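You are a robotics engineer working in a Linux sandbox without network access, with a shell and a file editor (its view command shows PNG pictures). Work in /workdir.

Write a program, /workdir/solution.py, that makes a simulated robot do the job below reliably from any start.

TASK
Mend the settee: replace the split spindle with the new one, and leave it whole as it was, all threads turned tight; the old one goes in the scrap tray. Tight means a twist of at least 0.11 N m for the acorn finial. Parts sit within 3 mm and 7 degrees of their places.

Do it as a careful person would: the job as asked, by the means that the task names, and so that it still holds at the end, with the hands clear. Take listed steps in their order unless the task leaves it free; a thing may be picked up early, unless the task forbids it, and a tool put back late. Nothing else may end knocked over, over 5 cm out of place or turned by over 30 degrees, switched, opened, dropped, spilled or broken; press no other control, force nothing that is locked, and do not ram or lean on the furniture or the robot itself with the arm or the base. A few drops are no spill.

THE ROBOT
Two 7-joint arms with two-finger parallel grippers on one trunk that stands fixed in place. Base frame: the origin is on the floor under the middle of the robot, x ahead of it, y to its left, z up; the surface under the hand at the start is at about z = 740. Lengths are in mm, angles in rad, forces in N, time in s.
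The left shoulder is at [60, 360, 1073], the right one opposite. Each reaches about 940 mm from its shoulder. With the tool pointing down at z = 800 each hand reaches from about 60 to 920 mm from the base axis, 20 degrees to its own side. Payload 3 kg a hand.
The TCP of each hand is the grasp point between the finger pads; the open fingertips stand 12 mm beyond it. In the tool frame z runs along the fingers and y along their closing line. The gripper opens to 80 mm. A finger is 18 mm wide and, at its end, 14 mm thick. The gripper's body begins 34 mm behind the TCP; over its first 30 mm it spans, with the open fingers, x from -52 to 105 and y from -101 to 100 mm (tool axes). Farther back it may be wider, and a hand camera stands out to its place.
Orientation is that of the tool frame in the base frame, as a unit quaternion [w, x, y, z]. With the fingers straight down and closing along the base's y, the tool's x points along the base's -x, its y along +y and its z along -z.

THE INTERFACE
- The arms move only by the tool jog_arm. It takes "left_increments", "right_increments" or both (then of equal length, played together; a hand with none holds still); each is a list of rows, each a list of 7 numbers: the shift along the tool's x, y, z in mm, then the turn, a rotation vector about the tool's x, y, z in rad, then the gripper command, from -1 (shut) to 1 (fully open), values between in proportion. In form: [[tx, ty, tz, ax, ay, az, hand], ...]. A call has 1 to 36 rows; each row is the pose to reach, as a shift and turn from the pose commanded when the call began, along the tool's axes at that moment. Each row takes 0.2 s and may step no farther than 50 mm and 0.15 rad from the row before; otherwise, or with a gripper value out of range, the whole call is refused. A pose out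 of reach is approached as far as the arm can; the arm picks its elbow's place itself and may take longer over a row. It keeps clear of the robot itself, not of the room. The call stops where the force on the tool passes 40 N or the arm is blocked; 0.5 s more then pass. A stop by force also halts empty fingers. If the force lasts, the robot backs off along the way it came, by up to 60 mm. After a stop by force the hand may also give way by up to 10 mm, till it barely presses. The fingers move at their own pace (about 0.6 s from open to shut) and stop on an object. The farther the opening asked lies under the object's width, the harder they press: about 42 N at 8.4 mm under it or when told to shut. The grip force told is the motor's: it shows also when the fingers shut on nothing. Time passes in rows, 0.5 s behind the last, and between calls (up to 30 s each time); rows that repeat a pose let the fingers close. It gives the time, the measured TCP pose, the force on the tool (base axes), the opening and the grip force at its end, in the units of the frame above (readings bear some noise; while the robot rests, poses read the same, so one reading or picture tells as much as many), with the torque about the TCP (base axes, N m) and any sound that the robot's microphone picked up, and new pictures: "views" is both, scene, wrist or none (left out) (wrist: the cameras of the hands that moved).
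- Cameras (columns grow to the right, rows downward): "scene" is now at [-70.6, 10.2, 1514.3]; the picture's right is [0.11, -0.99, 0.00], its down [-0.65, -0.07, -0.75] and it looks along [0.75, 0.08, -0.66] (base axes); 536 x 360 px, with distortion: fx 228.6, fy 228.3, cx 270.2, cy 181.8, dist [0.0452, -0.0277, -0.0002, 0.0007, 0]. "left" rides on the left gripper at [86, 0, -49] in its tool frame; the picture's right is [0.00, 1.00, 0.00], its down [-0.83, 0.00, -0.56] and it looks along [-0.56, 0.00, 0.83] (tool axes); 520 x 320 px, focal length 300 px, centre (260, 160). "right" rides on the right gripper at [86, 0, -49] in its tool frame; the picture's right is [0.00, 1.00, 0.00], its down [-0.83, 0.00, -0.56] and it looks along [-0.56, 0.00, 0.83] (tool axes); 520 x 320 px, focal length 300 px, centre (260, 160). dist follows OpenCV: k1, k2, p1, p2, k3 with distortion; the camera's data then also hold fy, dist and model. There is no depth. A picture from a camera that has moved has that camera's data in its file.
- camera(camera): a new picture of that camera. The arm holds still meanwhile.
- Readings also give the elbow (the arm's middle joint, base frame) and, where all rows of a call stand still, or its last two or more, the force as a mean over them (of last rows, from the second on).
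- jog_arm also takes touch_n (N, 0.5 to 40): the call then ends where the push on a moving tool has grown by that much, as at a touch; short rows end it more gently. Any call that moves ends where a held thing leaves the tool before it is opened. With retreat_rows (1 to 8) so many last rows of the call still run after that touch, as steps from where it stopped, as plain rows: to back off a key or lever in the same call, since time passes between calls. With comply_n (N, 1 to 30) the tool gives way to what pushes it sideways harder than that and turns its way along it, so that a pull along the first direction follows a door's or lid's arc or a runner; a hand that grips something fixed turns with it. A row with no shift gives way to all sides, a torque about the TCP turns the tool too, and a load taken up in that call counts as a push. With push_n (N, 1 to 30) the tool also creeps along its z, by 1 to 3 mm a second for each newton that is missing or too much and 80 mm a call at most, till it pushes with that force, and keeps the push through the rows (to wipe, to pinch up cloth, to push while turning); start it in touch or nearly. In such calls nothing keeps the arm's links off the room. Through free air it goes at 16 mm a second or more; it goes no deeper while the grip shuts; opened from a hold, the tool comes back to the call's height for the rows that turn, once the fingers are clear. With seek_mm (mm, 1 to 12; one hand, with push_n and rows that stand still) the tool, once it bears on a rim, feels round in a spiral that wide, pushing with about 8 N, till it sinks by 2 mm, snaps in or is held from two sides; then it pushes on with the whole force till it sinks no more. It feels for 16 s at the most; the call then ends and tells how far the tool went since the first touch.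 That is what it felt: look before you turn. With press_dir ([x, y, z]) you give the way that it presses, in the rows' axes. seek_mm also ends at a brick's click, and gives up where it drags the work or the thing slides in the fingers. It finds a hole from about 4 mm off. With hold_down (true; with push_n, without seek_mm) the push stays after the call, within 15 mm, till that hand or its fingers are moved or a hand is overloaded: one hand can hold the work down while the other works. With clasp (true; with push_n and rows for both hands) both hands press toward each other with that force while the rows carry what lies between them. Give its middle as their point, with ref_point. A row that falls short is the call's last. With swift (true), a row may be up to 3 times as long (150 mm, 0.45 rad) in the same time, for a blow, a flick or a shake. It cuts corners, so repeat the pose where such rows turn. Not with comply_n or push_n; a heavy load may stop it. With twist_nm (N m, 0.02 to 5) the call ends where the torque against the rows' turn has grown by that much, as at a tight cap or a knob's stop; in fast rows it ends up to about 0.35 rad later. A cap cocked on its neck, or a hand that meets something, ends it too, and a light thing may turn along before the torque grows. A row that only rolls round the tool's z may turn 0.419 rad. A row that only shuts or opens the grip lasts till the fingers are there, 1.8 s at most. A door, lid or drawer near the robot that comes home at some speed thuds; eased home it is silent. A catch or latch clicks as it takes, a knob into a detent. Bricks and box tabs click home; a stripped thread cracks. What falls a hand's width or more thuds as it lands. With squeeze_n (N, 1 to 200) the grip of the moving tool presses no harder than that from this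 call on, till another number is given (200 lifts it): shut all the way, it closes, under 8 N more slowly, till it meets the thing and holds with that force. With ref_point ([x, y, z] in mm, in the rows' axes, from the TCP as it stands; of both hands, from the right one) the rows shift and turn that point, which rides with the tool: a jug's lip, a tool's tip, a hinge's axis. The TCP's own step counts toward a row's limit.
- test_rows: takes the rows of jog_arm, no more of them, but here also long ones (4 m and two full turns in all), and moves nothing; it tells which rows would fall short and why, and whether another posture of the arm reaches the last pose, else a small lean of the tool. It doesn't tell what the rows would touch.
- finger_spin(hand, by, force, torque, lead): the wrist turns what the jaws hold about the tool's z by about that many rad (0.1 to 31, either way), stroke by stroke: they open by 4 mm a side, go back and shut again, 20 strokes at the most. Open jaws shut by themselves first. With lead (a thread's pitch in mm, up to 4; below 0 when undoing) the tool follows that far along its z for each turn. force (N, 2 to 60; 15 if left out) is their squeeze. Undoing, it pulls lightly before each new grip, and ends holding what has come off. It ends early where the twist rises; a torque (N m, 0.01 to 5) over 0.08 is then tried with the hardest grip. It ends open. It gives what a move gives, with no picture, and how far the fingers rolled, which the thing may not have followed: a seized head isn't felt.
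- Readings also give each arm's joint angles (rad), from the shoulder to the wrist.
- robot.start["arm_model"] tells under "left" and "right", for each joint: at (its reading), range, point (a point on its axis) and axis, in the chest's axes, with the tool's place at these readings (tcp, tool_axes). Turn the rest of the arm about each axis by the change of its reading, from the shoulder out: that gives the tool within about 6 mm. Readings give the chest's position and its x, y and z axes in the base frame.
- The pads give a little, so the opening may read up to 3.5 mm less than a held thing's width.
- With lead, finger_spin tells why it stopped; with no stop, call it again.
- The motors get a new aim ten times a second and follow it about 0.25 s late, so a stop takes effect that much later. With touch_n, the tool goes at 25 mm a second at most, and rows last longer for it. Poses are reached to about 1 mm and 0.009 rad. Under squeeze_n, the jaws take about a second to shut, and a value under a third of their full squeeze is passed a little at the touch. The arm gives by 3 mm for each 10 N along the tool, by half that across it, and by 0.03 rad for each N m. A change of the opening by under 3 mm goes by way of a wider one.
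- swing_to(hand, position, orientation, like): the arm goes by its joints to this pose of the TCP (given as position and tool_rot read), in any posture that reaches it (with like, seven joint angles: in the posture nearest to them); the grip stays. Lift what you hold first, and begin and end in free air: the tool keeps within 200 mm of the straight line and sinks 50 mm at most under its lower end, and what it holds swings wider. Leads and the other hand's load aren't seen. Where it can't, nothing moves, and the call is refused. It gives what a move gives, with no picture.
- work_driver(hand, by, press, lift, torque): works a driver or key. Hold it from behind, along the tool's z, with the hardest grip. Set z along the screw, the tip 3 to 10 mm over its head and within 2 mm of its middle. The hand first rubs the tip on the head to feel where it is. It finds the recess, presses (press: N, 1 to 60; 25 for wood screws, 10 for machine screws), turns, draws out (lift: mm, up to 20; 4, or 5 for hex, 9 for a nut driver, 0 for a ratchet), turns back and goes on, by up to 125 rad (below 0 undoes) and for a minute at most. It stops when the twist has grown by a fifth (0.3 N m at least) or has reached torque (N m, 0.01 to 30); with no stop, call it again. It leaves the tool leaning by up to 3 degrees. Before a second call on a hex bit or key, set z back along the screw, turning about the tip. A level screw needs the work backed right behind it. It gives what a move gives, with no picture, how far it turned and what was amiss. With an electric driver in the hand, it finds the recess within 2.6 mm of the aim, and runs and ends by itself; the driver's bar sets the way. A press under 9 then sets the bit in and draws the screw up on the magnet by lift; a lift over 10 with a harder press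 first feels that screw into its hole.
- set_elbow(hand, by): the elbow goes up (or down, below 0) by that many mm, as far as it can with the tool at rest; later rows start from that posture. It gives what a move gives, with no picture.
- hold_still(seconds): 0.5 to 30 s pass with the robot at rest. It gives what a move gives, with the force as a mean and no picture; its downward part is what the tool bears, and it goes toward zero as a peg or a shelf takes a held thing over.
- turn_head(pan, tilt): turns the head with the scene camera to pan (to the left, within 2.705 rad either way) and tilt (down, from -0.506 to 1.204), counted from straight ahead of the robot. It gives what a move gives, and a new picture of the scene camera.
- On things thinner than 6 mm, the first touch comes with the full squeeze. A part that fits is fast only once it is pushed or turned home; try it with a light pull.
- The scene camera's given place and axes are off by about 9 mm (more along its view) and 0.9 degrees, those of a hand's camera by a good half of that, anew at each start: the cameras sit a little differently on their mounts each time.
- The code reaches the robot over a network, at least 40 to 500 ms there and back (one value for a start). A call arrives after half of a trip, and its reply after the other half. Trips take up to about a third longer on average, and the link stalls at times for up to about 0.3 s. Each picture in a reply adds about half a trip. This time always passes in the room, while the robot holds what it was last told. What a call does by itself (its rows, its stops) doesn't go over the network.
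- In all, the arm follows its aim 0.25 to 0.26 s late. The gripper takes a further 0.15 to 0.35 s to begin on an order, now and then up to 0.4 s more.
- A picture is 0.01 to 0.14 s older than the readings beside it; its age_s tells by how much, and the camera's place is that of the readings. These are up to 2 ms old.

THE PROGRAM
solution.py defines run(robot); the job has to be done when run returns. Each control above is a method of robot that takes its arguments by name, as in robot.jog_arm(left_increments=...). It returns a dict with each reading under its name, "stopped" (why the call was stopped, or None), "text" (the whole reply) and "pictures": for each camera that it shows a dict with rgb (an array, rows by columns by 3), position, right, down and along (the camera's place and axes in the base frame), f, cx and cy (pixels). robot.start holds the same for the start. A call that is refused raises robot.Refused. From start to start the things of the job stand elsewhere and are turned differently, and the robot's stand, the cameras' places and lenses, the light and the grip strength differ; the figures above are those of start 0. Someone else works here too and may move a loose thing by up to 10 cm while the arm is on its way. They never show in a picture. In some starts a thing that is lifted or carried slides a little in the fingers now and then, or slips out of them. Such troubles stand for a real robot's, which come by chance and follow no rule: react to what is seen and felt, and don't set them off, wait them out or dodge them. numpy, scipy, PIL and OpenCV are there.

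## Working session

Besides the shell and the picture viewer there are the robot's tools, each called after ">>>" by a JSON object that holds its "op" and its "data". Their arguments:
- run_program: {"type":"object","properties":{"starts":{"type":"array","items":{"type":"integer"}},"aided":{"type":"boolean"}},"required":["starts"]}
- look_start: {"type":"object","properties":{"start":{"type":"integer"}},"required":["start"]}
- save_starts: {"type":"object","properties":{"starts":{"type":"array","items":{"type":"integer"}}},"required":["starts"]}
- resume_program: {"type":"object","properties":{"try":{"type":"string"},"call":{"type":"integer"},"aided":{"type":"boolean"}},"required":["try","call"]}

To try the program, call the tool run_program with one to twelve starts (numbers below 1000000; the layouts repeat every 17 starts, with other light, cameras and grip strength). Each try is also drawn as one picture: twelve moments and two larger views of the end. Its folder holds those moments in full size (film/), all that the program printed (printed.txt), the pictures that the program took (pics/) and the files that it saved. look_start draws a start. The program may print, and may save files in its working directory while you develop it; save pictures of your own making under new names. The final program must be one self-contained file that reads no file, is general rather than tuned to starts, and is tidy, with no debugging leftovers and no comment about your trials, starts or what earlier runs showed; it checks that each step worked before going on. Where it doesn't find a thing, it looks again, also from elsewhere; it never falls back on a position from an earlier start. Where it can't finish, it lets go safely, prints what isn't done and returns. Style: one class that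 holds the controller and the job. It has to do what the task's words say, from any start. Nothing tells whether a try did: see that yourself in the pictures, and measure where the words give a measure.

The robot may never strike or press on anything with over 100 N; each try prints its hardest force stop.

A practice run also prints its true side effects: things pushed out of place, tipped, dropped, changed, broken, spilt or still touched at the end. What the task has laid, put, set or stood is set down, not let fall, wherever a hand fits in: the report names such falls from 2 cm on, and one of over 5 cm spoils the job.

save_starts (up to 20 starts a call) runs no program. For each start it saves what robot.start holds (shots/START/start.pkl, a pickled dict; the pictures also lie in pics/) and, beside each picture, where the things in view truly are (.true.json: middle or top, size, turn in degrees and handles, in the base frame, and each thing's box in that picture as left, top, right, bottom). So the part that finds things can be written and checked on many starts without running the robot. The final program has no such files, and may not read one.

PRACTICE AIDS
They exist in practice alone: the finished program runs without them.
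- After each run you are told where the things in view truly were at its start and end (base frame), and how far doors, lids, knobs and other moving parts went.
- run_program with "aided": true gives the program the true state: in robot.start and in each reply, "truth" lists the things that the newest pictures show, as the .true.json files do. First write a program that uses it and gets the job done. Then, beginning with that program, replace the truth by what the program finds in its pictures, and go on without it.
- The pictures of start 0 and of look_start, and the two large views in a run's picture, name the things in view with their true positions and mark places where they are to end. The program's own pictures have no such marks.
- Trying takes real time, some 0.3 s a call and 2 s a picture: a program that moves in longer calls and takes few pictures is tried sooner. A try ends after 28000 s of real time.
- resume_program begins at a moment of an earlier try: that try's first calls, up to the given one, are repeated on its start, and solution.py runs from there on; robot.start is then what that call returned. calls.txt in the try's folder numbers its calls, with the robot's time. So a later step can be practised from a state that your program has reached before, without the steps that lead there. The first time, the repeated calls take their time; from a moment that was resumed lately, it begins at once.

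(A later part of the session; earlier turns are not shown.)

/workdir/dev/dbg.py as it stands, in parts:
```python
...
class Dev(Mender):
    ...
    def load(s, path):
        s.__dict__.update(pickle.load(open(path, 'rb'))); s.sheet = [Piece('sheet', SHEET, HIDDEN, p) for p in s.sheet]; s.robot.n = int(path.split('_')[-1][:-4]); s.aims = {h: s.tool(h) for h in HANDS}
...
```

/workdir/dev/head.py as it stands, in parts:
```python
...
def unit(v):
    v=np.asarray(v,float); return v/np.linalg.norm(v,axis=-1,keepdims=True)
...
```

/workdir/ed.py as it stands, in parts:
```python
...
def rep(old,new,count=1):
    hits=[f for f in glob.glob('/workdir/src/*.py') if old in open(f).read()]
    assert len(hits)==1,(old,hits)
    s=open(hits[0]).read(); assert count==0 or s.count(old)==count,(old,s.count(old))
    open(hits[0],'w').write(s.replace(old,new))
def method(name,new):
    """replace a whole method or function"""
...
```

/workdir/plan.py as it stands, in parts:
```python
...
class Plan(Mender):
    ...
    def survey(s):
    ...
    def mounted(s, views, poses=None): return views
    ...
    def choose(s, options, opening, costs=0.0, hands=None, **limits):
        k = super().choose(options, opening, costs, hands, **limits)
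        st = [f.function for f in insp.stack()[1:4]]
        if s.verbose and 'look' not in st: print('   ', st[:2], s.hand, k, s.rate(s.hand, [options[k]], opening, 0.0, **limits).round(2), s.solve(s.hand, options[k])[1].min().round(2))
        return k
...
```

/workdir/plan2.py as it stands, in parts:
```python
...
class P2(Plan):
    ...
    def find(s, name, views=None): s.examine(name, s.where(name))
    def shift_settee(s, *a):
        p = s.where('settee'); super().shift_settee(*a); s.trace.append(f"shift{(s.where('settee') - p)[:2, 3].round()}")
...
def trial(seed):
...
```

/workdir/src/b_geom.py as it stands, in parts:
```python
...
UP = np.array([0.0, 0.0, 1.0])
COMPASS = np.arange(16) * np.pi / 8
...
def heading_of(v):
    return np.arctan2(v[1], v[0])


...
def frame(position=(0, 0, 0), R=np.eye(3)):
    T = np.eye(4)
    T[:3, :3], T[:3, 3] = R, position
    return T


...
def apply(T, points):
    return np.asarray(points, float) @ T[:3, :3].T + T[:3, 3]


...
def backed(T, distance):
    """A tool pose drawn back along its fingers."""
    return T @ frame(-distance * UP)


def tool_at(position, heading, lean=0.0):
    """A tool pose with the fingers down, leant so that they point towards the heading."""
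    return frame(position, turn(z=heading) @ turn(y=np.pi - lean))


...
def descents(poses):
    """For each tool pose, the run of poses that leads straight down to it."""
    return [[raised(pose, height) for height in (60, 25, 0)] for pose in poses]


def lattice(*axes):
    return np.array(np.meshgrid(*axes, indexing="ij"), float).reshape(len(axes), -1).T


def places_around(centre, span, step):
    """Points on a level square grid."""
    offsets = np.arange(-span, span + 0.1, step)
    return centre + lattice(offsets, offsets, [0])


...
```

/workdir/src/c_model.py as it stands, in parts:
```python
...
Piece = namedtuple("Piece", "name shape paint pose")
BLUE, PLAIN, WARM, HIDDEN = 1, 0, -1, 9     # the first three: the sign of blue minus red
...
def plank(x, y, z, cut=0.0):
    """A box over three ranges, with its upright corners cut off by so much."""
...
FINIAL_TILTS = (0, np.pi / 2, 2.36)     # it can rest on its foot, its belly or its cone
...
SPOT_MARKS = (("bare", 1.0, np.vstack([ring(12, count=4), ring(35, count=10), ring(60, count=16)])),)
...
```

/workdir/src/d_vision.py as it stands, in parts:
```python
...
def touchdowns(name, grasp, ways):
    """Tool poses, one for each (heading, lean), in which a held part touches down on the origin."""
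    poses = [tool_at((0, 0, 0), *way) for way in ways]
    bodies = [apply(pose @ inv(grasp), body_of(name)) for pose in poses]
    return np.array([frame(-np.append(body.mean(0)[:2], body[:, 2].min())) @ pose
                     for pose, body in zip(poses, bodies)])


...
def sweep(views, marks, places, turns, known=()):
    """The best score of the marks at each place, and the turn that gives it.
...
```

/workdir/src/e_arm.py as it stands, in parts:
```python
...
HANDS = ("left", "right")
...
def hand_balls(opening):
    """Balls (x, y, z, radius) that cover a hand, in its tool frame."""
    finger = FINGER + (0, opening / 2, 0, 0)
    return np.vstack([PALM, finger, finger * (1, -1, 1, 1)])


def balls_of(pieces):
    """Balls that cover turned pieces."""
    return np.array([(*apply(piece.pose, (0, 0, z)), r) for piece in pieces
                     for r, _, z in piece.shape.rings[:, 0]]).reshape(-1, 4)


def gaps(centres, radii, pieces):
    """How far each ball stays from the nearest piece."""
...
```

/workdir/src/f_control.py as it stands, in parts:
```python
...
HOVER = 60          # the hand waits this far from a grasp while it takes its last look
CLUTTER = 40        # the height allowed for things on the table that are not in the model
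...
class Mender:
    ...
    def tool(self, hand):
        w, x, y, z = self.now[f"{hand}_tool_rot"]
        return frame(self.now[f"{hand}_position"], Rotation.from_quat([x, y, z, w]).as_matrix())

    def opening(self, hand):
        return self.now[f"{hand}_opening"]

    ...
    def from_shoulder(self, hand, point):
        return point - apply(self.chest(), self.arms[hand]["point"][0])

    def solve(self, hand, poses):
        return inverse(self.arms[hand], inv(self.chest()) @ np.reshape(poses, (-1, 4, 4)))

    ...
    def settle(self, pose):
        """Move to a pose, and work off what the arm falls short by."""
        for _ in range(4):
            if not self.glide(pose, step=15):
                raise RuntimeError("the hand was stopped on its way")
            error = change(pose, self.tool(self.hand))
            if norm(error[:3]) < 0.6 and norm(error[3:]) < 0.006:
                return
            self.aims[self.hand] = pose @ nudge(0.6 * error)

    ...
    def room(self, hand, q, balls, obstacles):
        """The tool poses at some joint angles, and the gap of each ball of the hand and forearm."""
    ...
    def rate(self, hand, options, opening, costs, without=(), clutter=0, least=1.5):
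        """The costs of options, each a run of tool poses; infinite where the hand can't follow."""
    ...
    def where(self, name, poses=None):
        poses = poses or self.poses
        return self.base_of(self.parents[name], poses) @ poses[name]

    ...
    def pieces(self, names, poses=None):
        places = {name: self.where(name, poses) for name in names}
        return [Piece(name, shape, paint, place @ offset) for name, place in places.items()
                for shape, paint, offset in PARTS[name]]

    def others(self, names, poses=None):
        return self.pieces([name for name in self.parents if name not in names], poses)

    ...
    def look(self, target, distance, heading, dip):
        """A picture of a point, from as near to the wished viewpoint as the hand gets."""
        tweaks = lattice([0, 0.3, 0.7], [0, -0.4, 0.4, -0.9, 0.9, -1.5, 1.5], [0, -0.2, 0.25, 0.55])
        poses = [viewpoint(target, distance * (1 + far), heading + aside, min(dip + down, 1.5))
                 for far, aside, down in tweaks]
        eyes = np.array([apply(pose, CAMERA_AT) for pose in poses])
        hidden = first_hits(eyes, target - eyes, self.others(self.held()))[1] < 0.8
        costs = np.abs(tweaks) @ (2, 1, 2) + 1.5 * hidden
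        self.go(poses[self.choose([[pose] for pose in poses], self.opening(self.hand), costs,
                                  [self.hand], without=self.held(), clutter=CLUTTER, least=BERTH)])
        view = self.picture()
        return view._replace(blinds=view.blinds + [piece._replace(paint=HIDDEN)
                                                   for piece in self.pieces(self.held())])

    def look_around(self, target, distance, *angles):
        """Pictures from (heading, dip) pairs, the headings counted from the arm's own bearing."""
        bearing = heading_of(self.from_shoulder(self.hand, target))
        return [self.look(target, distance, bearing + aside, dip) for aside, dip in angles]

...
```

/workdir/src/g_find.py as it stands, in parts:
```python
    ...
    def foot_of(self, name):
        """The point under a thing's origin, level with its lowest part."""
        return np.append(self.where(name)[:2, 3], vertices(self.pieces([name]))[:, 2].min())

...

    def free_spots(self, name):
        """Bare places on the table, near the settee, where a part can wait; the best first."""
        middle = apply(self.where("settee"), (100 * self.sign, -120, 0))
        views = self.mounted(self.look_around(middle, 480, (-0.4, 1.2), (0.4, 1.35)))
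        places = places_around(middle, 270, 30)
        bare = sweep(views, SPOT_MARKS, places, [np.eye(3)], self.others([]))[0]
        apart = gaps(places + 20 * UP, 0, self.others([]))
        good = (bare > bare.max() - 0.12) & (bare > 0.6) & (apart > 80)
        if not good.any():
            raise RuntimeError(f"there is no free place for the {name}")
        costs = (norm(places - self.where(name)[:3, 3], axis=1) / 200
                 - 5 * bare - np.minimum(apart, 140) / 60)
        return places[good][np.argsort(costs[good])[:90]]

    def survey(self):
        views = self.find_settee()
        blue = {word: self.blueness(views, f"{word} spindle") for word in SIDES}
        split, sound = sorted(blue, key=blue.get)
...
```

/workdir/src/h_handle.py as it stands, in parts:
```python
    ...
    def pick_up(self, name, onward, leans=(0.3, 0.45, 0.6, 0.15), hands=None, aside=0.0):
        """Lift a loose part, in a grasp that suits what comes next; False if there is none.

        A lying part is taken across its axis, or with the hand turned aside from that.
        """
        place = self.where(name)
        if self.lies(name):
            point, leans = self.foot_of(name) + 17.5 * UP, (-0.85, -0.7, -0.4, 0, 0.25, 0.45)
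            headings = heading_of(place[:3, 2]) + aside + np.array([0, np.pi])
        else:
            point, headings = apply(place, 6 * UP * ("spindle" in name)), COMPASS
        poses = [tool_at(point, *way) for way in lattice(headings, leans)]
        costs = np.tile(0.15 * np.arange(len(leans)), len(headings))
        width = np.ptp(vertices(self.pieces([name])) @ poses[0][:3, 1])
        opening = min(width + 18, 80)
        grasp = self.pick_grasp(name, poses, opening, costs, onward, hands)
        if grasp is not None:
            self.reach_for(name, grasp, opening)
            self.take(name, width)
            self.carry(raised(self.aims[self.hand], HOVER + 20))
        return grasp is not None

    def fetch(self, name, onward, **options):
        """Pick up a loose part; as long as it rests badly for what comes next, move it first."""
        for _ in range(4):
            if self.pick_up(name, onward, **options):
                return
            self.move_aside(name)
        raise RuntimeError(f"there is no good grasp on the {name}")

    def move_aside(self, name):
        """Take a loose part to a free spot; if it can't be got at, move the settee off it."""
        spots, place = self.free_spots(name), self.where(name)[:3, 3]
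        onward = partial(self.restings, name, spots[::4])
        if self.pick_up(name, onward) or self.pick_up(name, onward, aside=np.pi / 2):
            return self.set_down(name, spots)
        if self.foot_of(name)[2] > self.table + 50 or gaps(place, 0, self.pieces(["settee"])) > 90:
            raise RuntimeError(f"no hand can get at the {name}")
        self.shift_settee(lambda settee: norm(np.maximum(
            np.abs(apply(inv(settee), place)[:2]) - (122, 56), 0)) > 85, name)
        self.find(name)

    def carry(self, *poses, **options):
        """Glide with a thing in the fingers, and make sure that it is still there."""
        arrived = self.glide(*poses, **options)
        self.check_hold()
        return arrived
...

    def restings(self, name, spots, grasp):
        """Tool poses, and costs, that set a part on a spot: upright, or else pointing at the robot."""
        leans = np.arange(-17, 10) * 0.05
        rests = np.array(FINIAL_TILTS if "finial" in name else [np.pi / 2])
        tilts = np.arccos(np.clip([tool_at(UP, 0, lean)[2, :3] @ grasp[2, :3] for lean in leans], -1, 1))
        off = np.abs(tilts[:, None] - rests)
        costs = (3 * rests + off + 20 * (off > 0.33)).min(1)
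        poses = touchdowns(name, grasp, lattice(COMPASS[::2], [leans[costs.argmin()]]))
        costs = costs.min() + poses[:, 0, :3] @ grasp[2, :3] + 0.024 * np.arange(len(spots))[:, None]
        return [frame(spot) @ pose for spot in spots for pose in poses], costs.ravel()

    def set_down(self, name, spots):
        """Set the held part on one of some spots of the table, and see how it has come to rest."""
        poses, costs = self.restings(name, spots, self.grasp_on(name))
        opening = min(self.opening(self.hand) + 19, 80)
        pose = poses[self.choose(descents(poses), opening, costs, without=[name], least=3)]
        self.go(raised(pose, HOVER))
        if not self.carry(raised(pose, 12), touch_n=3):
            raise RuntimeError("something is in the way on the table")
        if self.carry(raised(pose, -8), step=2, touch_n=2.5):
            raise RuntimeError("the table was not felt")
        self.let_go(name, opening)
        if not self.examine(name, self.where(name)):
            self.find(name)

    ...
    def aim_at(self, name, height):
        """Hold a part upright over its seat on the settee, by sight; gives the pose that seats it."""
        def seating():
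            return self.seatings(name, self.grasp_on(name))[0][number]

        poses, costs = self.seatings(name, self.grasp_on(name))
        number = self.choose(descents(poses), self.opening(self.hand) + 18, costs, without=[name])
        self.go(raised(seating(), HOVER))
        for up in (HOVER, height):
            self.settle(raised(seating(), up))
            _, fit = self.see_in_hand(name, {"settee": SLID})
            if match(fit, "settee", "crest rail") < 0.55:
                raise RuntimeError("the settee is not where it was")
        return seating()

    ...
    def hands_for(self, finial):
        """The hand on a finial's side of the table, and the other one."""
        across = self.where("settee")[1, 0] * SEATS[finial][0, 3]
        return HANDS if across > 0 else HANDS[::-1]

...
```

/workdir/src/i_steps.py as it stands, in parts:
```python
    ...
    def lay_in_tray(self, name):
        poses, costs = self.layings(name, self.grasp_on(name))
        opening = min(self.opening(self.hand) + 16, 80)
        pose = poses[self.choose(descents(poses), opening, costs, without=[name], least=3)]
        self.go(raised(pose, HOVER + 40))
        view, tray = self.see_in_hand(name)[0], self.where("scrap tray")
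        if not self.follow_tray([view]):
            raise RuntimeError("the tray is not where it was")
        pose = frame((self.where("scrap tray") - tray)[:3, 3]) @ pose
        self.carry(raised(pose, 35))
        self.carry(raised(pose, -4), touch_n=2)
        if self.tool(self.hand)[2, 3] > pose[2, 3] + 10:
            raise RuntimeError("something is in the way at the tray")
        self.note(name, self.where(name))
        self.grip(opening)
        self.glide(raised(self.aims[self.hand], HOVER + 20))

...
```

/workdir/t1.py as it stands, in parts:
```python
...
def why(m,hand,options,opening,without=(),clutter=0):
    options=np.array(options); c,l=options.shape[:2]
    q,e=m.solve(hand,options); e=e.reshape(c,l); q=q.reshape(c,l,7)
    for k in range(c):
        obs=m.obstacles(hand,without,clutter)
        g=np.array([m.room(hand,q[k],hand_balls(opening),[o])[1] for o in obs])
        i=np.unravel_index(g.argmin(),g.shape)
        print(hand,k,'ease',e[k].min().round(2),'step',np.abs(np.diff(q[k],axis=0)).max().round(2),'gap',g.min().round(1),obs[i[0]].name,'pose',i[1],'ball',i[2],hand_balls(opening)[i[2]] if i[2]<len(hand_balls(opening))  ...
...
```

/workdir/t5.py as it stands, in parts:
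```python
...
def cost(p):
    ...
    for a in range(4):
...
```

```bash
cd /workdir && cat > t10.py <<'EOF'
from plan2 import *
m=P2(5); m.trace=[]; m.survey(); m.w=22
m.sheet=[]
m.obstacles=lambda hand,without=(),clutter=0:[Piece('t',plank((-3000,3000),(-3000,3000),(0,740)),HIDDEN,np.eye(4))]
for p in ((400,-200),(500,-200),(600,-200),(700,-200),(500,0),(600,0),(500,-380),(400,0)):
    print(p)
    for lean in (-0.85,-0.7,-0.4,0,0.25,0.45):
        poses=[tool_at((*p,757.5),h,lean) for h in COMPASS]
        runs = [[backed(pose, distance) for distance in (HOVER, 30, 0)] for pose in poses]
        r=m.rate('right',runs,46,0.0)
        print('  ',lean,' '.join(' - ' if not np.isfinite(c) else f'{c:3.1f}' for c in r))
EOF
python3 t10.py; python3 -c "
import pickle
s=pickle.load(open('/workdir/shots/5/start.pkl','rb'));print(s['arm_model']['right']['range'],s['arm_model']['left']['range'])"
```

```text
(400, -200)
   -0.85 0.8 0.8 0.8 0.8 0.9 1.1 1.9  -   -   -   -   -  2.2 1.3 0.9 0.8
   -0.7 0.7 0.7 0.7 0.7 0.9 1.3 2.1  -   -   -   -   -  2.3 1.5 1.0 0.8
   -0.4 1.2 1.1 1.2 1.3 1.5 2.0 2.5 2.6  -   -   -   -  2.5 2.1 1.6 1.3
   0  -   -   -   -   -   -   -   -   -   -   -   -   -   -   -   - 
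   0.25  -   -   -   -   -  2.6 2.1 1.8 1.6 1.6 1.6  -   -   -   -   - 
   0.45  -   -   -  2.7 2.6 2.1 1.6 1.3 1.2 1.1 1.4 2.3  -   -   -   - 
(500, -200)
   -0.85 0.8 0.8 0.8 0.8 0.8 0.8 1.0 1.5  -   -   -  1.4 0.9 0.8 0.8 0.8
   -0.7 0.7 0.7 0.7 0.7 0.7 0.7 1.0 1.3 1.5  -   -  1.3 0.9 0.7 0.7 0.7
   -0.4 0.8 0.8 0.8 0.8 0.9 1.3 2.0  -   -   -   -  2.6 1.8 1.2 0.8 0.8
   0  -   -   -   -   -   -   -   -   -   -   -   -   -   -   -   - 
   0.25  -   -   -   -   -  1.9 1.3 1.0 0.9 0.9 2.0  -   -   -   -   - 
   0.45  -   -   -  2.3 1.7 1.1 0.9 0.9 0.9 1.0 1.8  -   -   -   -   - 
(600, -200)
   -0.85 1.1 1.5 0.8 0.8 0.8 0.8 0.8 0.9  -   -   -  0.8 0.8 0.8 0.8 0.8
   -0.7 0.7 0.7 0.7 0.7 0.7 0.7 0.9 1.4  -   -   -  1.1 0.7 0.7 0.7 0.7
   -0.4 0.8 0.8 0.8 0.8 0.8 1.1 2.0  -   -   -   -  2.6 1.4 0.8 0.8 0.8
   0 1.6 1.6 1.6 1.6 1.6 1.6 1.6 1.6 1.6 1.6  -   -  2.0 1.6 1.6 1.6
   0.25  -   -   -   -  1.8 1.1 0.8 0.8 0.8 1.0 2.5  -   -  2.5 2.3  - 
   0.45  -   -   -  2.4 1.4 0.9 0.9 0.9 0.9 1.1 2.3  -   -   -   -   - 
(700, -200)
   -0.85  -   -   -   -  0.8 0.8 0.8  -   -   -   -  0.9 0.8 0.8 2.3  - 
   -0.7  -   -   -  1.0 0.7 0.7 0.9 1.9  -   -   -  1.1 0.7 0.7 0.7  - 
   -0.4 0.8 0.8 0.8 0.8 0.8 0.8 1.5  -   -   -   -  1.8 0.9 0.8 0.8 0.8
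   0 0.9 0.9 0.9 0.9 0.9 0.9 0.9 0.9 0.9 1.3  -   -  1.7 0.9 0.9 0.9
   0.25  -   -  2.3 1.5 1.0 0.8 0.8 0.8 0.8 1.1  -   -   -  1.5 1.4 2.1
   0.45  -   -   -  1.9 0.9 0.9 0.9 0.9 1.0 1.2  -   -   -   -  1.6  - 
(500, 0)
   -0.85 0.8 1.4 2.1 0.9 0.8 0.8 0.8 0.8 0.9  -   -   -  0.8 0.8 0.8 0.8
   -0.7 0.7 0.7 0.7 0.7 0.7 0.7 0.7 0.9 1.4  -   -   -  1.1 0.7 0.7 0.7
   -0.4 0.8 0.8 0.8 0.8 0.8 0.8 1.0 1.9  -   -   -   -  2.6 1.4 0.8 0.8
   0 1.6 1.6 1.6 1.6 1.6 1.6 1.6 1.6 1.6 1.6 1.6  -   -  2.0 1.6 1.6
   0.25  -   -   -   -   -  1.7 1.1 0.8 0.8 0.8 1.0 2.5  -   -  2.5 2.2
   0.45  -   -   -   -  2.4 1.3 0.9 0.9 0.9 0.9 1.1 2.3  -   -   -   - 
(600, 0)
   -0.85  -   -   -   -  1.9 0.8 0.8 0.8  -   -   -   -  0.8 0.8 0.8 1.9
   -0.7  -   -   -   -  0.7 0.7 0.7 1.0  -   -   -   -  1.0 0.7 0.7 0.7
   -0.4 0.8 0.8 0.8 0.8 0.8 0.8 0.9 1.7  -   -   -   -  1.7 0.9 0.8 0.8
   0 0.9 0.9 0.9 0.9 0.9 0.9 0.9 0.9 0.9 0.9 1.5  -   -  1.5 0.9 0.9
   0.25 2.4  -   -  2.4 1.6 1.0 0.8 0.8 0.8 0.8 1.3  -   -   -  1.3 1.6
   0.45  -   -   -   -  1.8 0.9 0.9 0.9 0.9 0.9 1.4  -   -   -   -  1.8
(500, -380)
   -0.85 0.8 0.8 0.8 0.8 0.8 1.3  -   -   -   -  1.8 1.1 0.8 0.8 0.8 0.8
   -0.7 0.7 0.7 0.7 0.7 0.8 1.3 1.7  -   -   -  1.6 1.2 0.8 0.7 0.7 0.7
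   -0.4 0.8 0.8 0.8 1.0 1.4 2.0 2.7  -   -   -  2.5 1.9 1.3 0.9 0.8 0.8
   0  -   -   -   -   -   -   -   -   -   -   -   -   -   -   -   - 
   0.25  -   -   -   -  2.1 1.5 1.2 1.0 1.0 1.9  -   -   -   -   -   - 
   0.45  -   -  2.2 1.7 1.2 0.9 0.9 0.9 1.0 1.7  -   -   -   -   -   - 
(400, 0)
   -0.85 0.8 0.8 0.8 0.8 0.8 0.8 0.8 0.8 1.2 1.5  -   -   -  0.9 0.8 0.8
   -0.7 0.7 0.7 0.7 0.7 0.7 0.7 0.7 0.8 1.0 1.4  -   -   -  0.8 0.7 0.7
   -0.4 0.8 0.8 0.8 0.8 0.8 0.8 1.1 1.8  -   -   -   -   -  1.9 1.2 0.8
   0 2.4 2.4 2.4 2.4 2.4 2.4 2.4 2.4 2.4 2.4 2.4 2.5  -   -  2.4 2.4
   0.25  -   -   -   -   -   -  1.8 1.3 1.0 0.8 0.8 1.7  -   -   -  2.6
   0.45  -   -   -   -  2.6 1.8 1.1 0.9 0.9 0.9 0.9 1.6  -   -   -   - 
[[-2.86234, 2.86234], [-1.72788, 1.72788], [-2.86234, 2.86234], [0.10472, 3.03687], [-2.86234, 2.86234], [-0.57596, 3.12414], [-3.64774, 2.07694]] [[-2.86234, 2.86234], [-1.72788, 1.72788], [-2.86234, 2.86234], [0.10472, 3.03687], [-2.86234, 2.86234], [-0.57596, 3.12414], [-3.64774, 2.07694]]
```

```bash
cd /workdir && cat > p2.py <<'EOF'
from ed import *
method('free_spots','''
    def free_spots(self, name):
        """Bare places near the settee where a part can wait, as rows of x, y, z and cost."""
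        middle = apply(self.where("settee"), (100 * self.sign, -120, 0))
        views = self.mounted(self.look_around(middle, 480, (-0.4, 1.2), (0.4, 1.35)))
        places = places_around(middle, 270, 30)
        bare = sweep(views, SPOT_MARKS, places, [np.eye(3)], self.others([]))[0]
        apart = gaps(places + 20 * UP, 0, self.others([name]))
        good = (bare > bare.max() - 0.12) & (bare > 0.6) & (apart > 80)
        if not good.any():
            raise RuntimeError(f"there is no free place for the {name}")
        runs = descents([tool_at(place + 20 * UP, a) for place in places[good] for a in COMPASS[:8:2]])
        effort = self.rate(self.hands_for(self.finial)[0], runs, 48, 0.0, [name]).reshape(-1, 4).min(1)
        costs = (norm(places - self.where(name)[:3, 3], axis=1) / 200 - 5 * bare
                 - np.minimum(apart, 140) / 60)[good] + np.minimum(effort, 8)
        return np.column_stack([places[good], costs])[np.argsort(costs)[:60]]
''')
method('restings','''
    def restings(self, name, spots, grasp):
        """Tool poses, and costs, that set a part on a spot: upright, or else across the arm's way."""
        leans = np.arange(-17, 10) * 0.05
        rests = np.array(FINIAL_TILTS if "finial" in name else [np.pi / 2])
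        tilts = np.arccos(np.clip([tool_at(UP, 0, lean)[2, :3] @ grasp[2, :3] for lean in leans], -1, 1))
        off = np.abs(tilts[:, None] - rests)
        costs = (3 * rests + off + 20 * (off > 0.33)).min(1)
        poses = touchdowns(name, grasp, lattice(COMPASS, [leans[costs.argmin()]]))
        bearings = self.from_shoulder(self.hands_for(self.finial)[0], spots[:, :3])
        along = np.abs(unit(bearings[:, :2]) @ (poses[:, :2, :3] @ grasp[2, :3]).T)
        return ([frame(spot[:3]) @ pose for spot in spots for pose in poses],
                (costs.min() + spots[:, 3:] + 3 * along ** 2).ravel())
''')
rep("opening = min(width + 18, 80)","opening = min(width + 14, 80)")
rep("opening = min(self.opening(self.hand) + 19, 80)","opening = min(self.opening(self.hand) + 15, 80)")
rep("opening = min(self.opening(self.hand) + 16, 80)","opening = min(self.opening(self.hand) + 15, 80)")
rep("self.choose(descents(poses), self.opening(self.hand) + 18, costs, without=[name])","self.choose(descents(poses), self.opening(self.hand) + 15, costs, without=[name])")
rep("[0, -0.2, 0.25, 0.55])","[0, -0.2, -0.55, 0.25, 0.55])")
rep("min(dip + down, 1.5))","np.clip(dip + down, 0.15, 1.5))")
method('move_aside','''
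    def move_aside(self, name):
        """Take a loose part to a free spot; if it can't be got at, move the settee off it."""
        def clear_of(settee):
            return norm(np.maximum(np.abs(apply(inv(settee), foot)[:2]) - (122, 56), 0))

        spots, foot = self.free_spots(name), self.foot_of(name)
        for aside in (0, np.pi / 2, np.pi / 4, -np.pi / 4)[:4 if "finial" in name else 2]:
            if self.pick_up(name, partial(self.restings, name, spots[::4]), aside=aside):
                return self.set_down(name, spots)
        apart = clear_of(self.where("settee"))
        if foot[2] > self.table + 50 or apart > 125:
            raise RuntimeError(f"no hand can get at the {name}")
        self.shift_settee(lambda settee: clear_of(settee) > max(apart + 40, 85), name)
        self.find(name)
''')
rep('''        for _ in range(4):
            if self.pick_up(name, onward, **options):''','''        for _ in range(6):
            if self.pick_up(name, onward, **options):''')
EOF
python3 p2.py; time (seq 0 3 119 | xargs -P 2 -n 5 python3 plan2.py | sed "s/'//g; s/  */ /g; s/right finial local//" | cut -c1-200)
```

```text
0  [243. 44. 0.] base [ 789. -134.] tray 48 [0, take28r] ok 1s
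15  [158. 29. 0.] base [ 708. -151.] tray 137 [0, take28r, 0, take28r] ok 5s
18  [-24. 14. 0.] base [645. 112.] tray 197 [90, shift[-128. -40.], 90, take28l, 16, take28r] ok 7s
3  [-122. -86. 0.] base [340. 154.] tray 346 [90, shift[ -0. -72.], 90, take28r, 90, take28r, 16, take28r] ok 12s
21  [164. 10. 0.] base [ 487. -158.] tray 135 [90, shift[ 0. 48.], 90, take28r, 90, take28r, 90, take28r, 16, take28r] ok 17s
24  [ 138. -188. 0.] base [406. -64.] tray 222 [0, take28l, 0, take28r] ok 5s
6  [132. 1. 0.] base [ 614. -210.] tray 39 [135, shift[-0. 80.], 135, take35r, 109, take28r, 90, take28r, 90, take28r, 90, take28r, 90] FAIL there is no good grasp on the right finial[fetch] 42s
27  [185. 46. 0.] base [ 682. -266.] tray 163 [90, take35r, 90, take28r, 90, take28r, 90, take28r, 90, take28r, 90, take28r, 90] FAIL there is no good grasp on the right finial[fetch] 28s
30  [ 182. -167. 0.] base [ 400. -243.] tray 140 [90, take28r, 16, take28r] ok 7s
33  [ -18. -135. 0.] base [ 430. -121.] tray 129 [0, take28r, 0, take28r] ok 4s
9  [ 127. -242. 0.] base [ 390. -220.] tray 200 [135, take28r, 89, take28r, 90, take28r, 90, take28r, 90, take28r, 90, take28r, 90] FAIL there is no good grasp on the right finial[fetch] 28s
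12  [215. 22. 0.] base [ 605. -189.] tray 18 [0, take28r, 0, take28r] ok 4s
36  [ 68. -89. 0.] base [549. 125.] tray 209 [135, take33r, 135, take28r, 89, take28l, 16, take28r] ok 24s
39  [132. -40. 0.] base [ 570. -123.] tray 23 [0, shift[ 0. 72.], 0, take28r] FAIL there is no free way for the arm[fetch, move_aside, set_down, examine, nearer_hand, use, go, route] 7s
42  [-14. 23. 0.] base [681. -31.] tray 159 [0, shift[-120. -0.], 0, take28r, 0, take28r] ok 7s
45  [ 31. -45. 0.] base [564. -43.] tray 141 [135, shift[-160. 88.], 135, take28r, 135, take28r, 135, take28r, 135, take28r, 135, take28r, 135] FAIL there is no good grasp on the right finial[fetch] 2
48  [248. -39. 0.] base [ 386. -303.] tray 317 [0, take28l, 0, take28r] ok 6s
60  [60. 29. 0.] base [ 647. -112.] tray 123 [135, shift[-104. -0.], 135, take28r, 89, take28r, 90, take28r, 90, take28r, 90, take28r, 90] FAIL there is no good grasp on the right finial[fetch] 27s
51  [ 32. -51. 0.] base [620. 25.] tray 112 [0, shift[ -0. 160.], 0, take28l, 0] FAIL there is no free way for the arm[fetch, move_aside, pick_up, reach_for, go, route] 17s
63  [ 72. -67. 0.] base [593. -21.] tray 121 [0, shift[-156. 120.], 0, take28r, 0, take28r] ok 6s
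66  [ 41. -114. 0.] base [597. -3.] tray 77 [135, take28l, 89, take28r, 16, take28r] ok 9s
69  [137. 233. 0.] base [916. 91.] tray 327 [90] FAIL no hand can get at the right finial[fetch, move_aside] 1s
72  [210. 62. 0.] base [ 539. -204.] tray 122 [0, take28r] ok 1s
54  [78. 77. 0.] base [480. -62.] tray 112 [135, shift[-52. 16.], 135, take28l, 89, take28l, 90, take28l, 90, take28l, 90, take28l, 90] FAIL there is no good grasp on the right finial[fetch] 23s
57  [ -30. -103. 0.] base [569. -22.] tray 229 [90, shift[ -44. -160.], 90, take28r, 16, take28r] ok 7s
75  [144. -15. 0.] base [ 568. -126.] tray 52 [90, shift[ 0. 72.], 90, take28l, 90, take28r, 16, take28r] ok 16s
90  [ 47. -72. 0.] base [523. -45.] tray 111 [0, shift[-44. 152.], 0, take28r, 0, take28r] ok 10s
78  [ 144. -102. 0.] base [ 547. -193.] tray 30 [0, shift[ 0. 64.], 0, take28r, 0, take28r] ok 9s
93  [11. 70. 0.] base [727. -58.] tray 153 [0, shift[-72. 0.], 0, shift[-40. 8.], 0] FAIL no hand can get at the right finial[fetch, move_aside] 10s
81  [ 185. -139. 0.] base [ 428. -244.] tray 112 [90, take28l, 16, take28r] ok 10s
84  [ 60. -320. 0.] base [ 371. -313.] tray 118 [90, take28r, 16, take28r] ok 5s
96  [ 258. -150. 0.] base [ 384. -217.] tray 155 [135, take28l, 89, take28r, 16, take28r] ok 18s
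99  [ 49. -54. 0.] base [ 479. -126.] tray 236 [135, shift[ -0. -152.], 135, take35r, 107, take28r, 16, take28r] ok 23s
102  [338. 45. 0.] base [ 826. -221.] tray 85 [0, take28r] ok 1s
87  [191. -56. 0.] base [492. 12.] tray 108 [90, take35l, 90, take28l, 90, take28l, 90, take28l, 90, take28l, 90, take28l, 90] FAIL there is no good grasp on the right finial[fetch] 42s
105  [237. 159. 0.] base [ 545. -229.] tray 87 [90, take28r, 90, take28r, 16, take28r] ok 15s
108  [106. 161. 0.] base [ 775. -238.] tray 47 [0, take28r, 0, take28r] ok 6s
111  [ 8. -46. 0.] base [565. -72.] tray 165 [90, shift[-160. -120.], 90, take35l, 90, take28r, 16, take28r] ok 8s
114  [ 123. -158. 0.] base [488. -25.] tray 129 [90, take28l, 16, take28r] ok 5s
117  [169. -21. 0.] base [ 657. -150.] tray 91 [90, shift[-0. 48.], 90, take28r, 90, take28r, 90, take28r, 90, take28r, 90, take28r, 90] FAIL there is no good grasp on the right finial[fetch] 31s
real	5m8.102s
user	9m4.766s
sys	0m4.293s
```

```bash
cd /workdir && cat > t11.py <<'EOF'
from plan2 import *
from t1 import why
import plan2
orig=P2.pick_grasp
def pg(s,name,poses,opening,costs=0.0,onward=None,hands=None):
    if onward and onward.func.__name__=='restings' and len(s.trace)>=3:
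        T=s.where(name); print('at',T[:3,3],'axis',T[:3,2],'bearing',np.degrees(heading_of(s.from_shoulder('right',T[:3,3]))))
        runs = [[backed(pose, distance) for distance in (HOVER, 30, 0)] for pose in poses]
        for h in HANDS:
            r=s.rate(h,runs,opening,costs,[name]); print(h,r)
            for k in np.flatnonzero(np.isfinite(r)):
                g=inv(T)@poses[k]; goals,fees=onward(g); l=s.rate(h,descents(goals),opening,fees,[name],least=3); print('   ',k,fees.min().round(2),l.min().round(2))
        why(s,'right',[runs[0],runs[6],runs[5],runs[11]],opening,[name])
        sys.exit()
    return orig(s,name,poses,opening,costs,onward,hands)
P2.pick_grasp=pg
trial(int(sys.argv[1]))
EOF
python3 t11.py 27; python3 t11.py 87;  python3 t11.py 117
```

```text
at [ 660.65 -321.25  754.  ] axis [0.38 0.92 0.  ] bearing 3.6912433257069583
left [inf inf inf inf inf inf inf inf inf inf inf inf]
right [ inf  inf  inf 1.52 2.17 2.16 0.61 0.78 1.73  inf  inf  inf]
    3 -1.71 -0.97
    4 -1.71 -1.03
    5 -1.71 -0.99
    6 -1.71 -1.02
    7 -1.71 -1.14
    8 -1.71 -1.1
right 0 ease 0.77 step 0.07 gap -43.1 right arm rest pose 0 ball 74 [   0.    0. -135.   50.]
right 1 ease 0.62 step 0.06 gap 4.9 room pose 2 ball 76 [-3. 28.  5.  7.]
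right 2 ease 0.3 step 0.08 gap 4.7 room pose 2 ball 82 [  3. -28.   5.   7.]
right 3 ease -1.0 step 0.06 gap -34.0 right arm rest pose 2 ball 70 [   0.  -62. -128.   34.]
at [479.22 207.67 754.  ] axis [ 0.71 -0.71  0.  ] bearing 53.56065008587534
left [ inf  inf 0.86  inf  inf  inf  inf  inf  inf  inf 2.45  inf]
    2 -1.18 -0.57
    10 -1.18 -0.27
right [ inf  inf 1.78 2.44  inf  inf 1.57 1.59 1.78 1.95 2.22  inf]
    2 -1.18 0.35
    3 -1.18 0.43
    6 -1.18 0.44
    7 -1.18 0.31
    8 -1.18 0.35
    9 -1.18 0.37
    10 -1.18 0.38
right 0 ease 0.7 step 0.04 gap -33.4 right arm rest pose 2 ball 91 forearm
right 1 ease 0.53 step 0.06 gap 4.9 room pose 2 ball 76 [-3. 28.  5.  7.]
right 2 ease -1.0 step 0.05 gap 4.3 room pose 2 ball 77 [ 3. 28.  5.  7.]
right 3 ease 0.65 step 0.06 gap -15.7 settee pose 0 ball 72 [ 90.   0. -58.  24.]
at [ 656.86 -149.74  754.  ] axis [0.3  0.95 0.  ] bearing 19.408677530489207
left [inf inf inf inf inf inf inf inf inf inf inf inf]
right [ inf  inf  inf  inf 2.76 2.63  inf  inf  inf  inf  inf  inf]
    4 -1.7 -1.08
    5 -1.7 -0.98
right 0 ease 0.36 step 0.16 gap -28.3 crest rail pose 0 ball 75 [   0.    0. -210.   55.]
right 1 ease 0.52 step 0.07 gap -8.3 right arm rest pose 2 ball 72 [ 90.   0. -58.  24.]
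right 2 ease 0.22 step 0.08 gap 4.7 room pose 2 ball 77 [ 3. 28.  5.  7.]
right 3 ease -1.0 step 0.06 gap -50.0 right arm rest pose 2 ball 74 [   0.    0. -135.   50.]
```

```bash
cd /workdir && cat > p3.py <<'EOF'
from ed import *
method('free_spots','''
    def free_spots(self, name):
        """Bare places on the table, near the settee, where a part can wait; the best first."""
        middle = apply(self.where("settee"), (100 * self.sign, -120, 0))
        views = self.mounted(self.look_around(middle, 480, (-0.4, 1.2), (0.4, 1.35)))
        places = places_around(middle, 270, 30)
        bare = sweep(views, SPOT_MARKS, places, [np.eye(3)], self.others([]))[0]
        apart = gaps(places + 20 * UP, 0, self.others([name]))
        good = (bare > bare.max() - 0.12) & (bare > 0.6) & (apart > 80)
        if not good.any():
            raise RuntimeError(f"there is no free place for the {name}")
        costs = (norm(places - self.where(name)[:3, 3], axis=1) / 200
                 - 5 * bare - np.minimum(apart, 140) / 60)
        return places[good][np.argsort(costs[good])[:90]]
''')
method('restings','''
    def restings(self, name, spots, grasp):
        """Tool poses, and costs, that set a part on a spot: as upright as may be, and easy to retake."""
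        leans = np.arange(-17, 10) * 0.05
        rests = np.array(FINIAL_TILTS if "finial" in name else [np.pi / 2])
        tilts = np.arccos(np.clip([tool_at(UP, 0, lean)[2, :3] @ grasp[2, :3] for lean in leans], -1, 1))
        off = np.abs(tilts[:, None] - rests)
        costs = (4 * rests + off + 20 * (off > 0.33)).min(1)
        best = costs.argmin()
        poses = touchdowns(name, grasp, lattice(COMPASS[::2], [leans[best]]))
        retakes = [tool_at(18 * UP, heading_of(pose[:3, :3] @ grasp[2, :3]), -0.85) if tilts[best] > 0.8
                   else tool_at(20 * UP, heading) for pose, heading in zip(poses, COMPASS[::2])]
        runs = [[frame(spot) @ backed(pose, distance) for distance in (HOVER, 0)]
                for spot in spots for pose in retakes]
        later = np.minimum(self.rate(self.hands_for(self.finial)[0], runs, 42, 0.0, [name]), 5)
        return ([frame(spot) @ pose for spot in spots for pose in poses],
                costs[best] + later + 0.003 * np.arange(len(runs)))
''')
EOF
python3 p3.py; time (seq 0 3 119 | xargs -P 2 -n 5 python3 plan2.py | sed "s/'//g; s/  */ /g; s/right finial local//; s/take/t/g" | cut -c1-200)
```

```text
0  [243. 44. 0.] base [ 789. -134.] tray 48 [0, t28r] ok 1s
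15  [158. 29. 0.] base [ 708. -151.] tray 137 [0, t28r, 0, t28r] ok 4s
3  [-122. -86. 0.] base [340. 154.] tray 346 [90, shift[ -0. -72.], 90, t28r, 90, t28r, 90, t28r, 16, t28r] ok 13s
18  [-24. 14. 0.] base [645. 112.] tray 197 [90, shift[-128. -40.], 90, t28l, 16, t28l, 0, t28l, 0, t28l, 0, t28l, 0] FAIL there is no good grasp on the right finial[fetch] 19s
6  [132. 1. 0.] base [ 614. -210.] tray 39 [135, shift[-0. 80.], 135, t35r] FAIL there is no free way for the arm[fetch, move_aside, set_down, go, route] 8s
21  [164. 10. 0.] base [ 487. -158.] tray 135 [90, shift[ 0. 48.], 90, t28r, 90, t28r, 16, t28r] ok 14s
9  [ 127. -242. 0.] base [ 390. -220.] tray 200 [135, t28r, 89, t28r, 16, t28r] ok 16s
24  [ 138. -188. 0.] base [406. -64.] tray 222 [0, t28l, 0, t28r] ok 7s
12  [215. 22. 0.] base [ 605. -189.] tray 18 [0, t28r, 0, t28r] ok 6s
27  [185. 46. 0.] base [ 682. -266.] tray 163 [90, t35r, 90, t28r, 16, t28r] ok 12s
30  [ 182. -167. 0.] base [ 400. -243.] tray 140 [90, t28r, 16, t28r] ok 10s
33  [ -18. -135. 0.] base [ 430. -121.] tray 129 [0, t28r, 0, t28r] ok 6s
45  [ 31. -45. 0.] base [564. -43.] tray 141 [135, shift[-160. 88.], 135, t28r, 135, t28r, 89, t28r, 16, t28r] ok 23s
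48  [248. -39. 0.] base [ 386. -303.] tray 317 [0, t28l, 0, t28r] ok 8s
36  [ 68. -89. 0.] base [549. 125.] tray 209 [135, t33r, 135, t28r, 89, t28r, 16, t28r] ok 25s
39  [132. -40. 0.] base [ 570. -123.] tray 23 [0, shift[ 0. 72.], 0, t28r] FAIL there is no free way for the arm[fetch, move_aside, set_down, examine, nearer_hand, use, go, route] 8s
51  [ 32. -51. 0.] base [620. 25.] tray 112 [0, shift[ -0. 160.], 0, t28l, 0] FAIL there is no free way for the arm[fetch, move_aside, pick_up, reach_for, go, route] 14s
42  [-14. 23. 0.] base [681. -31.] tray 159 [0, shift[-120. -0.], 0, t28r, 0, t28r] ok 8s
54  [78. 77. 0.] base [480. -62.] tray 112 [135, shift[-52. 16.], 135, t28l, 89, t28r, 16, t28r, 0, t28r, 0, t28r, 0] FAIL there is no good grasp on the right finial[fetch] 19s
60  [60. 29. 0.] base [ 647. -112.] tray 123 [135, shift[-104. -0.], 135, t28r, 89, t28r, 90, t28r, 16, t28r, 0, t28r] ok 19s
57  [ -30. -103. 0.] base [569. -22.] tray 229 [90, shift[ -44. -160.], 90, t28r, 16, t28r] ok 6s
63  [ 72. -67. 0.] base [593. -21.] tray 121 [0, shift[-156. 120.], 0, t28l, 0, t28r] ok 7s
66  [ 41. -114. 0.] base [597. -3.] tray 77 [135, t28l, 89, t28r, 16, t28r] ok 8s
69  [137. 233. 0.] base [916. 91.] tray 327 [90] FAIL no hand can get at the right finial[fetch, move_aside] 1s
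72  [210. 62. 0.] base [ 539. -204.] tray 122 [0, t28r] ok 1s
75  [144. -15. 0.] base [ 568. -126.] tray 52 [90, shift[ 0. 72.], 90, t28l, 90, t28r, 16, t28r] ok 14s
78  [ 144. -102. 0.] base [ 547. -193.] tray 30 [0, shift[ 0. 64.], 0, t28r, 0, t28r] ok 6s
90  [ 47. -72. 0.] base [523. -45.] tray 111 [0, shift[-44. 152.], 0, t28r, 0, t28r] ok 7s
93  [11. 70. 0.] base [727. -58.] tray 153 [0, shift[-72. 0.], 0, shift[-40. 8.], 0] FAIL no hand can get at the right finial[fetch, move_aside] 6s
81  [ 185. -139. 0.] base [ 428. -244.] tray 112 [90, t28l, 16, t28r] ok 7s
84  [ 60. -320. 0.] base [ 371. -313.] tray 118 [90, t28r, 16, t28r] ok 4s
96  [ 258. -150. 0.] base [ 384. -217.] tray 155 [135, t28l, 89, t28r] FAIL there is no free way for the arm[fetch, move_aside, set_down, examine, nearer_hand, use, go, route] 18s
87  [191. -56. 0.] base [492. 12.] tray 108 [90, t35l, 90, t28r, 16, t28r] ok 13s
105  [237. 159. 0.] base [ 545. -229.] tray 87 [90, t28r, 90, t28r, 16, t28r] ok 9s
108  [106. 161. 0.] base [ 775. -238.] tray 47 [0, t28r, 0, t28r] ok 4s
99  [ 49. -54. 0.] base [ 479. -126.] tray 236 [135, shift[ -0. -152.], 135, t35r, 107, t28r, 16, t28r] ok 15s
102  [338. 45. 0.] base [ 826. -221.] tray 85 [0, t28r] ok 1s
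111  [ 8. -46. 0.] base [565. -72.] tray 165 [90, shift[-160. -120.], 90, t35l, 90, t28r, 16, t28r] ok 7s
114  [ 123. -158. 0.] base [488. -25.] tray 129 [90, t28l, 16, t28r] ok 4s
117  [169. -21. 0.] base [ 657. -150.] tray 91 [90, shift[-0. 48.], 90, t28r, 90, t28r, 16, t28r] ok 12s
real	3m34.093s
user	6m41.501s
sys	0m2.439s
```

```bash
cd /workdir && cat t7.py | head -40; cat > t12.py <<'EOF'
from plan2 import *
orig=P2.route
def rt(s,goal):
    try: return orig(s,goal)
    except RuntimeError as e:
        hand=s.hand; print('ROUTE',e,hand,s.held())
        held = [piece._replace(pose=inv(s.tool(hand)) @ piece.pose) for piece in s.pieces(s.held())]
        balls = np.vstack([hand_balls(s.opening(hand)), balls_of(held)])
        obstacles = s.obstacles(hand, s.held(), CLUTTER)
        poses = [s.tool(hand), goal]
        poses += [away(pose, distance) for pose in poses for away in (raised, backed) for distance in (50, 130, 250)]
        q,ease=s.solve(hand,poses)
        for k,p in enumerate(poses):
            g=np.array([s.room(hand,q[k:k+1],balls,[o])[1].min() for o in obstacles])
            print(k,p[:3,3].round(),'z',p[:3,2].round(1),'ease',ease[k].round(2),'q',q[k].round(1),'gap',g.min().round(),obstacles[g.argmin()].name)
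        sys.exit()
P2.route=rt
trial(int(sys.argv[1]))
EOF
for k in 39 96 6 51; do python3 t12.py $k | sed 's/  */ /g' | head -9; done
```

```text
from plan import *
from t1 import why
import plan
def near(m,hand,pose,op):
    q,e=m.solve(hand,[pose]); obs=m.obstacles(hand,m.held(),CLUTTER)
    g=np.array([m.room(hand,q,hand_balls(op),[o])[1][0] for o in obs]); i=np.unravel_index(g.argmin(),g.shape)
    return q[0].round(1), e.round(2), obs[i[0]].name, g.min().round(), i[1]
orig=Mender.route
def route(s,goal):
    try: return orig(s,goal)
    except RuntimeError:
        print(s.hand,'from',s.tool(s.hand)[:3,3],s.tool(s.hand)[:3,2],near(s,s.hand,s.tool(s.hand),s.opening(s.hand)),'\n to',goal[:3,3],goal[:3,2],near(s,s.hand,goal,s.opening(s.hand)),'\n other',s.tool(HANDS[s.hand=='left'])[:3,3]); raise
Mender.route=route
for n in map(int,sys.argv[1:]):
    m=one(n)
    if n==3:
        ways = lattice(COMPASS[:16:2], [0.3, 0.55, 0.8]); poses = [m.where('right arm rest') @ tool_at((0, -72, 27), *way) for way in ways]
        runs = [[backed(pose, distance) for distance in (HOVER, 30, 0)] for pose in poses]
        top = tool_at(apply(m.where("settee"), SEATS['left finial'][:3, 3]), 0)
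        print(hand_gaps(poses, 0, [Piece("hand", HAND_SWEEP, HIDDEN, top)]).round())
        why(m,'right',runs,0,['right arm rest'])
ROUTE there is no free way for the arm right []
0 [421. 116. 809.] z [-0.2 -0.2 -1. ] ease 0.61 q [ 0.9 0.7 0. 1.8 0. 1. -3. ] gap 12.0 settee
1 [ 400. -500. 1160.] z [ 0. 0. -1.] ease 0.46 q [-0.4 -0.6 0. 2.4 -0. 1.3 -1.2] gap 208.0 room
2 [421. 116. 859.] z [-0.2 -0.2 -1. ] ease 0.61 q [ 0.9 0.6 0. 1.8 0. 1.1 -3. ] gap 10.0 left arm rest
3 [421. 116. 939.] z [-0.2 -0.2 -1. ] ease 0.61 q [ 0.9 0.5 0. 1.7 0. 1.2 -3. ] gap 68.0 left arm rest
4 [ 421. 116. 1059.] z [-0.2 -0.2 -1. ] ease 0.62 q [ 0.9 0.3 0. 1.6 0. 1.5 -3. ] gap 128.0 left finial
5 [431. 126. 857.] z [-0.2 -0.2 -1. ] ease 0.61 q [ 0.9 0.6 0. 1.7 0. 1.1 -3. ] gap -1.0 left arm rest
6 [448. 143. 934.] z [-0.2 -0.2 -1. ] ease 0.61 q [ 0.9 0.6 0. 1.5 0. 1.3 -3. ] gap 58.0 left arm rest
7 [ 473. 168. 1048.] z [-0.2 -0.2 -1. ] ease 0.61 q [ 0.9 0.6 0. 1.2 0. 1.6 -3. ] gap 93.0 left finial
ROUTE there is no free way for the arm right []
0 [467. 100. 809.] z [-0.4 0. -0.9] ease 0.99 q [ 0.7 0.7 0. 1.7 0.3 1.1 -2.6] gap 7.0 settee
1 [ 400. -500. 1160.] z [ 0. 0. -1.] ease 0.46 q [-0.4 -0.6 0. 2.4 -0. 1.3 -1.2] gap 243.0 room
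2 [467. 100. 859.] z [-0.4 0. -0.9] ease 1.06 q [ 0.7 0.6 0. 1.7 0.3 1.2 -2.5] gap 7.0 left arm rest
3 [467. 100. 939.] z [-0.4 0. -0.9] ease 1.14 q [ 0.7 0.5 0. 1.6 0.3 1.3 -2.5] gap 53.0 left arm rest
4 [ 467. 100. 1059.] z [-0.4 0. -0.9] ease 0.99 q [ 0.7 0.4 0. 1.5 0.3 1.6 -2.4] gap 117.0 left finial
5 [489. 100. 854.] z [-0.4 0. -0.9] ease 1.03 q [ 0.7 0.7 0. 1.6 0.3 1.2 -2.6] gap -13.0 left arm rest
6 [524. 100. 926.] z [-0.4 0. -0.9] ease 0.91 q [ 0.7 0.7 0. 1.4 0.3 1.4 -2.5] gap 34.0 left arm rest
7 [ 576. 100. 1034.] z [-0.4 0. -0.9] ease 0.42 q [ 0.6 0.8 0. 0.9 0.3 1.8 -2.5] gap 43.0 left finial
ROUTE there is no free way for the arm right ['right finial']
0 [ 614. -210. 837.] z [-0.1 0.2 -1. ] ease 0.61 q [ 0.2 0.5 0. 2.1 0.3 0.7 -2.2] gap 9.0 right arm rest
1 [ 455. -240. 817.] z [-0. -0.8 -0.7] ease 0.53 q [ 0.6 0.4 -0. 2.3 -0.8 1.1 -0.4] gap 17.0 right arm rest
2 [ 614. -210. 887.] z [-0.1 0.2 -1. ] ease 0.7 q [ 0.2 0.4 0. 2.1 0.3 0.8 -2.1] gap 16.0 crest rail
3 [ 614. -210. 967.] z [-0.1 0.2 -1. ] ease 0.86 q [ 0.2 0.2 0. 2. 0.3 1. -2.1] gap 53.0 crest rail
4 [ 614. -210. 1088.] z [-0.1 0.2 -1. ] ease 1.01 q [ 0.2 0.1 0. 1.9 0.2 1.3 -2. ] gap 134.0 crest rail
5 [ 621. -220. 886.] z [-0.1 0.2 -1. ] ease 0.71 q [ 0.2 0.4 0. 2. 0.3 0.8 -2.2] gap 28.0 crest rail
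6 [ 631. -237. 963.] z [-0.1 0.2 -1. ] ease 0.89 q [ 0.1 0.3 0. 2. 0.3 1. -2.1] gap 72.0 crest rail
7 [ 647. -262. 1080.] z [-0.1 0.2 -1. ] ease 1.11 q [ 0.1 0.2 0. 1.8 0.2 1.3 -2.1] gap 153.0 crest rail
ROUTE there is no free way for the arm left []
0 [ 553. 92. 1131.] z [-0.4 0. -0.9] ease 1.05 q [0.4 0.2 0. 1.6 0.1 1.7 0.4] gap 228.0 left finial
1 [584. 29. 817.] z [-0.3 0. -1. ] ease 0.9 q [ 0.5 0.7 0. 1.7 0.2 1. -2.7] gap 25.0 room
2 [ 553. 92. 1181.] z [-0.4 0. -0.9] ease 0.92 q [0.4 0.3 0. 1.4 0.1 1.8 0.4] gap 268.0 left finial
3 [ 553. 92. 1261.] z [-0.4 0. -0.9] ease 0.59 q [0.4 0.3 0. 1.1 0.2 2.1 0.4] gap 336.0 left finial
4 [ 553. 92. 1381.] z [-0.4 0. -0.9] ease -1.0 q [0.1 0.5 0.6 0.5 0. 2.4 0.7] gap 428.0 left finial
5 [ 572. 91. 1178.] z [-0.4 0. -0.9] ease 0.83 q [0.4 0.3 0. 1.3 0.1 1.8 0.4] gap 260.0 crest rail
6 [ 601. 89. 1252.] z [-0.4 0. -0.9] ease 0.15 q [0.4 0.6 0. 0.6 0.1 2.2 0.4] gap 309.0 settee
7 [ 645. 86. 1363.] z [-0.4 0. -0.9] ease -1.0 q [0.2 0.8 0.6 0.5 0. 2.4 0.8] gap 311.0 left finial
```

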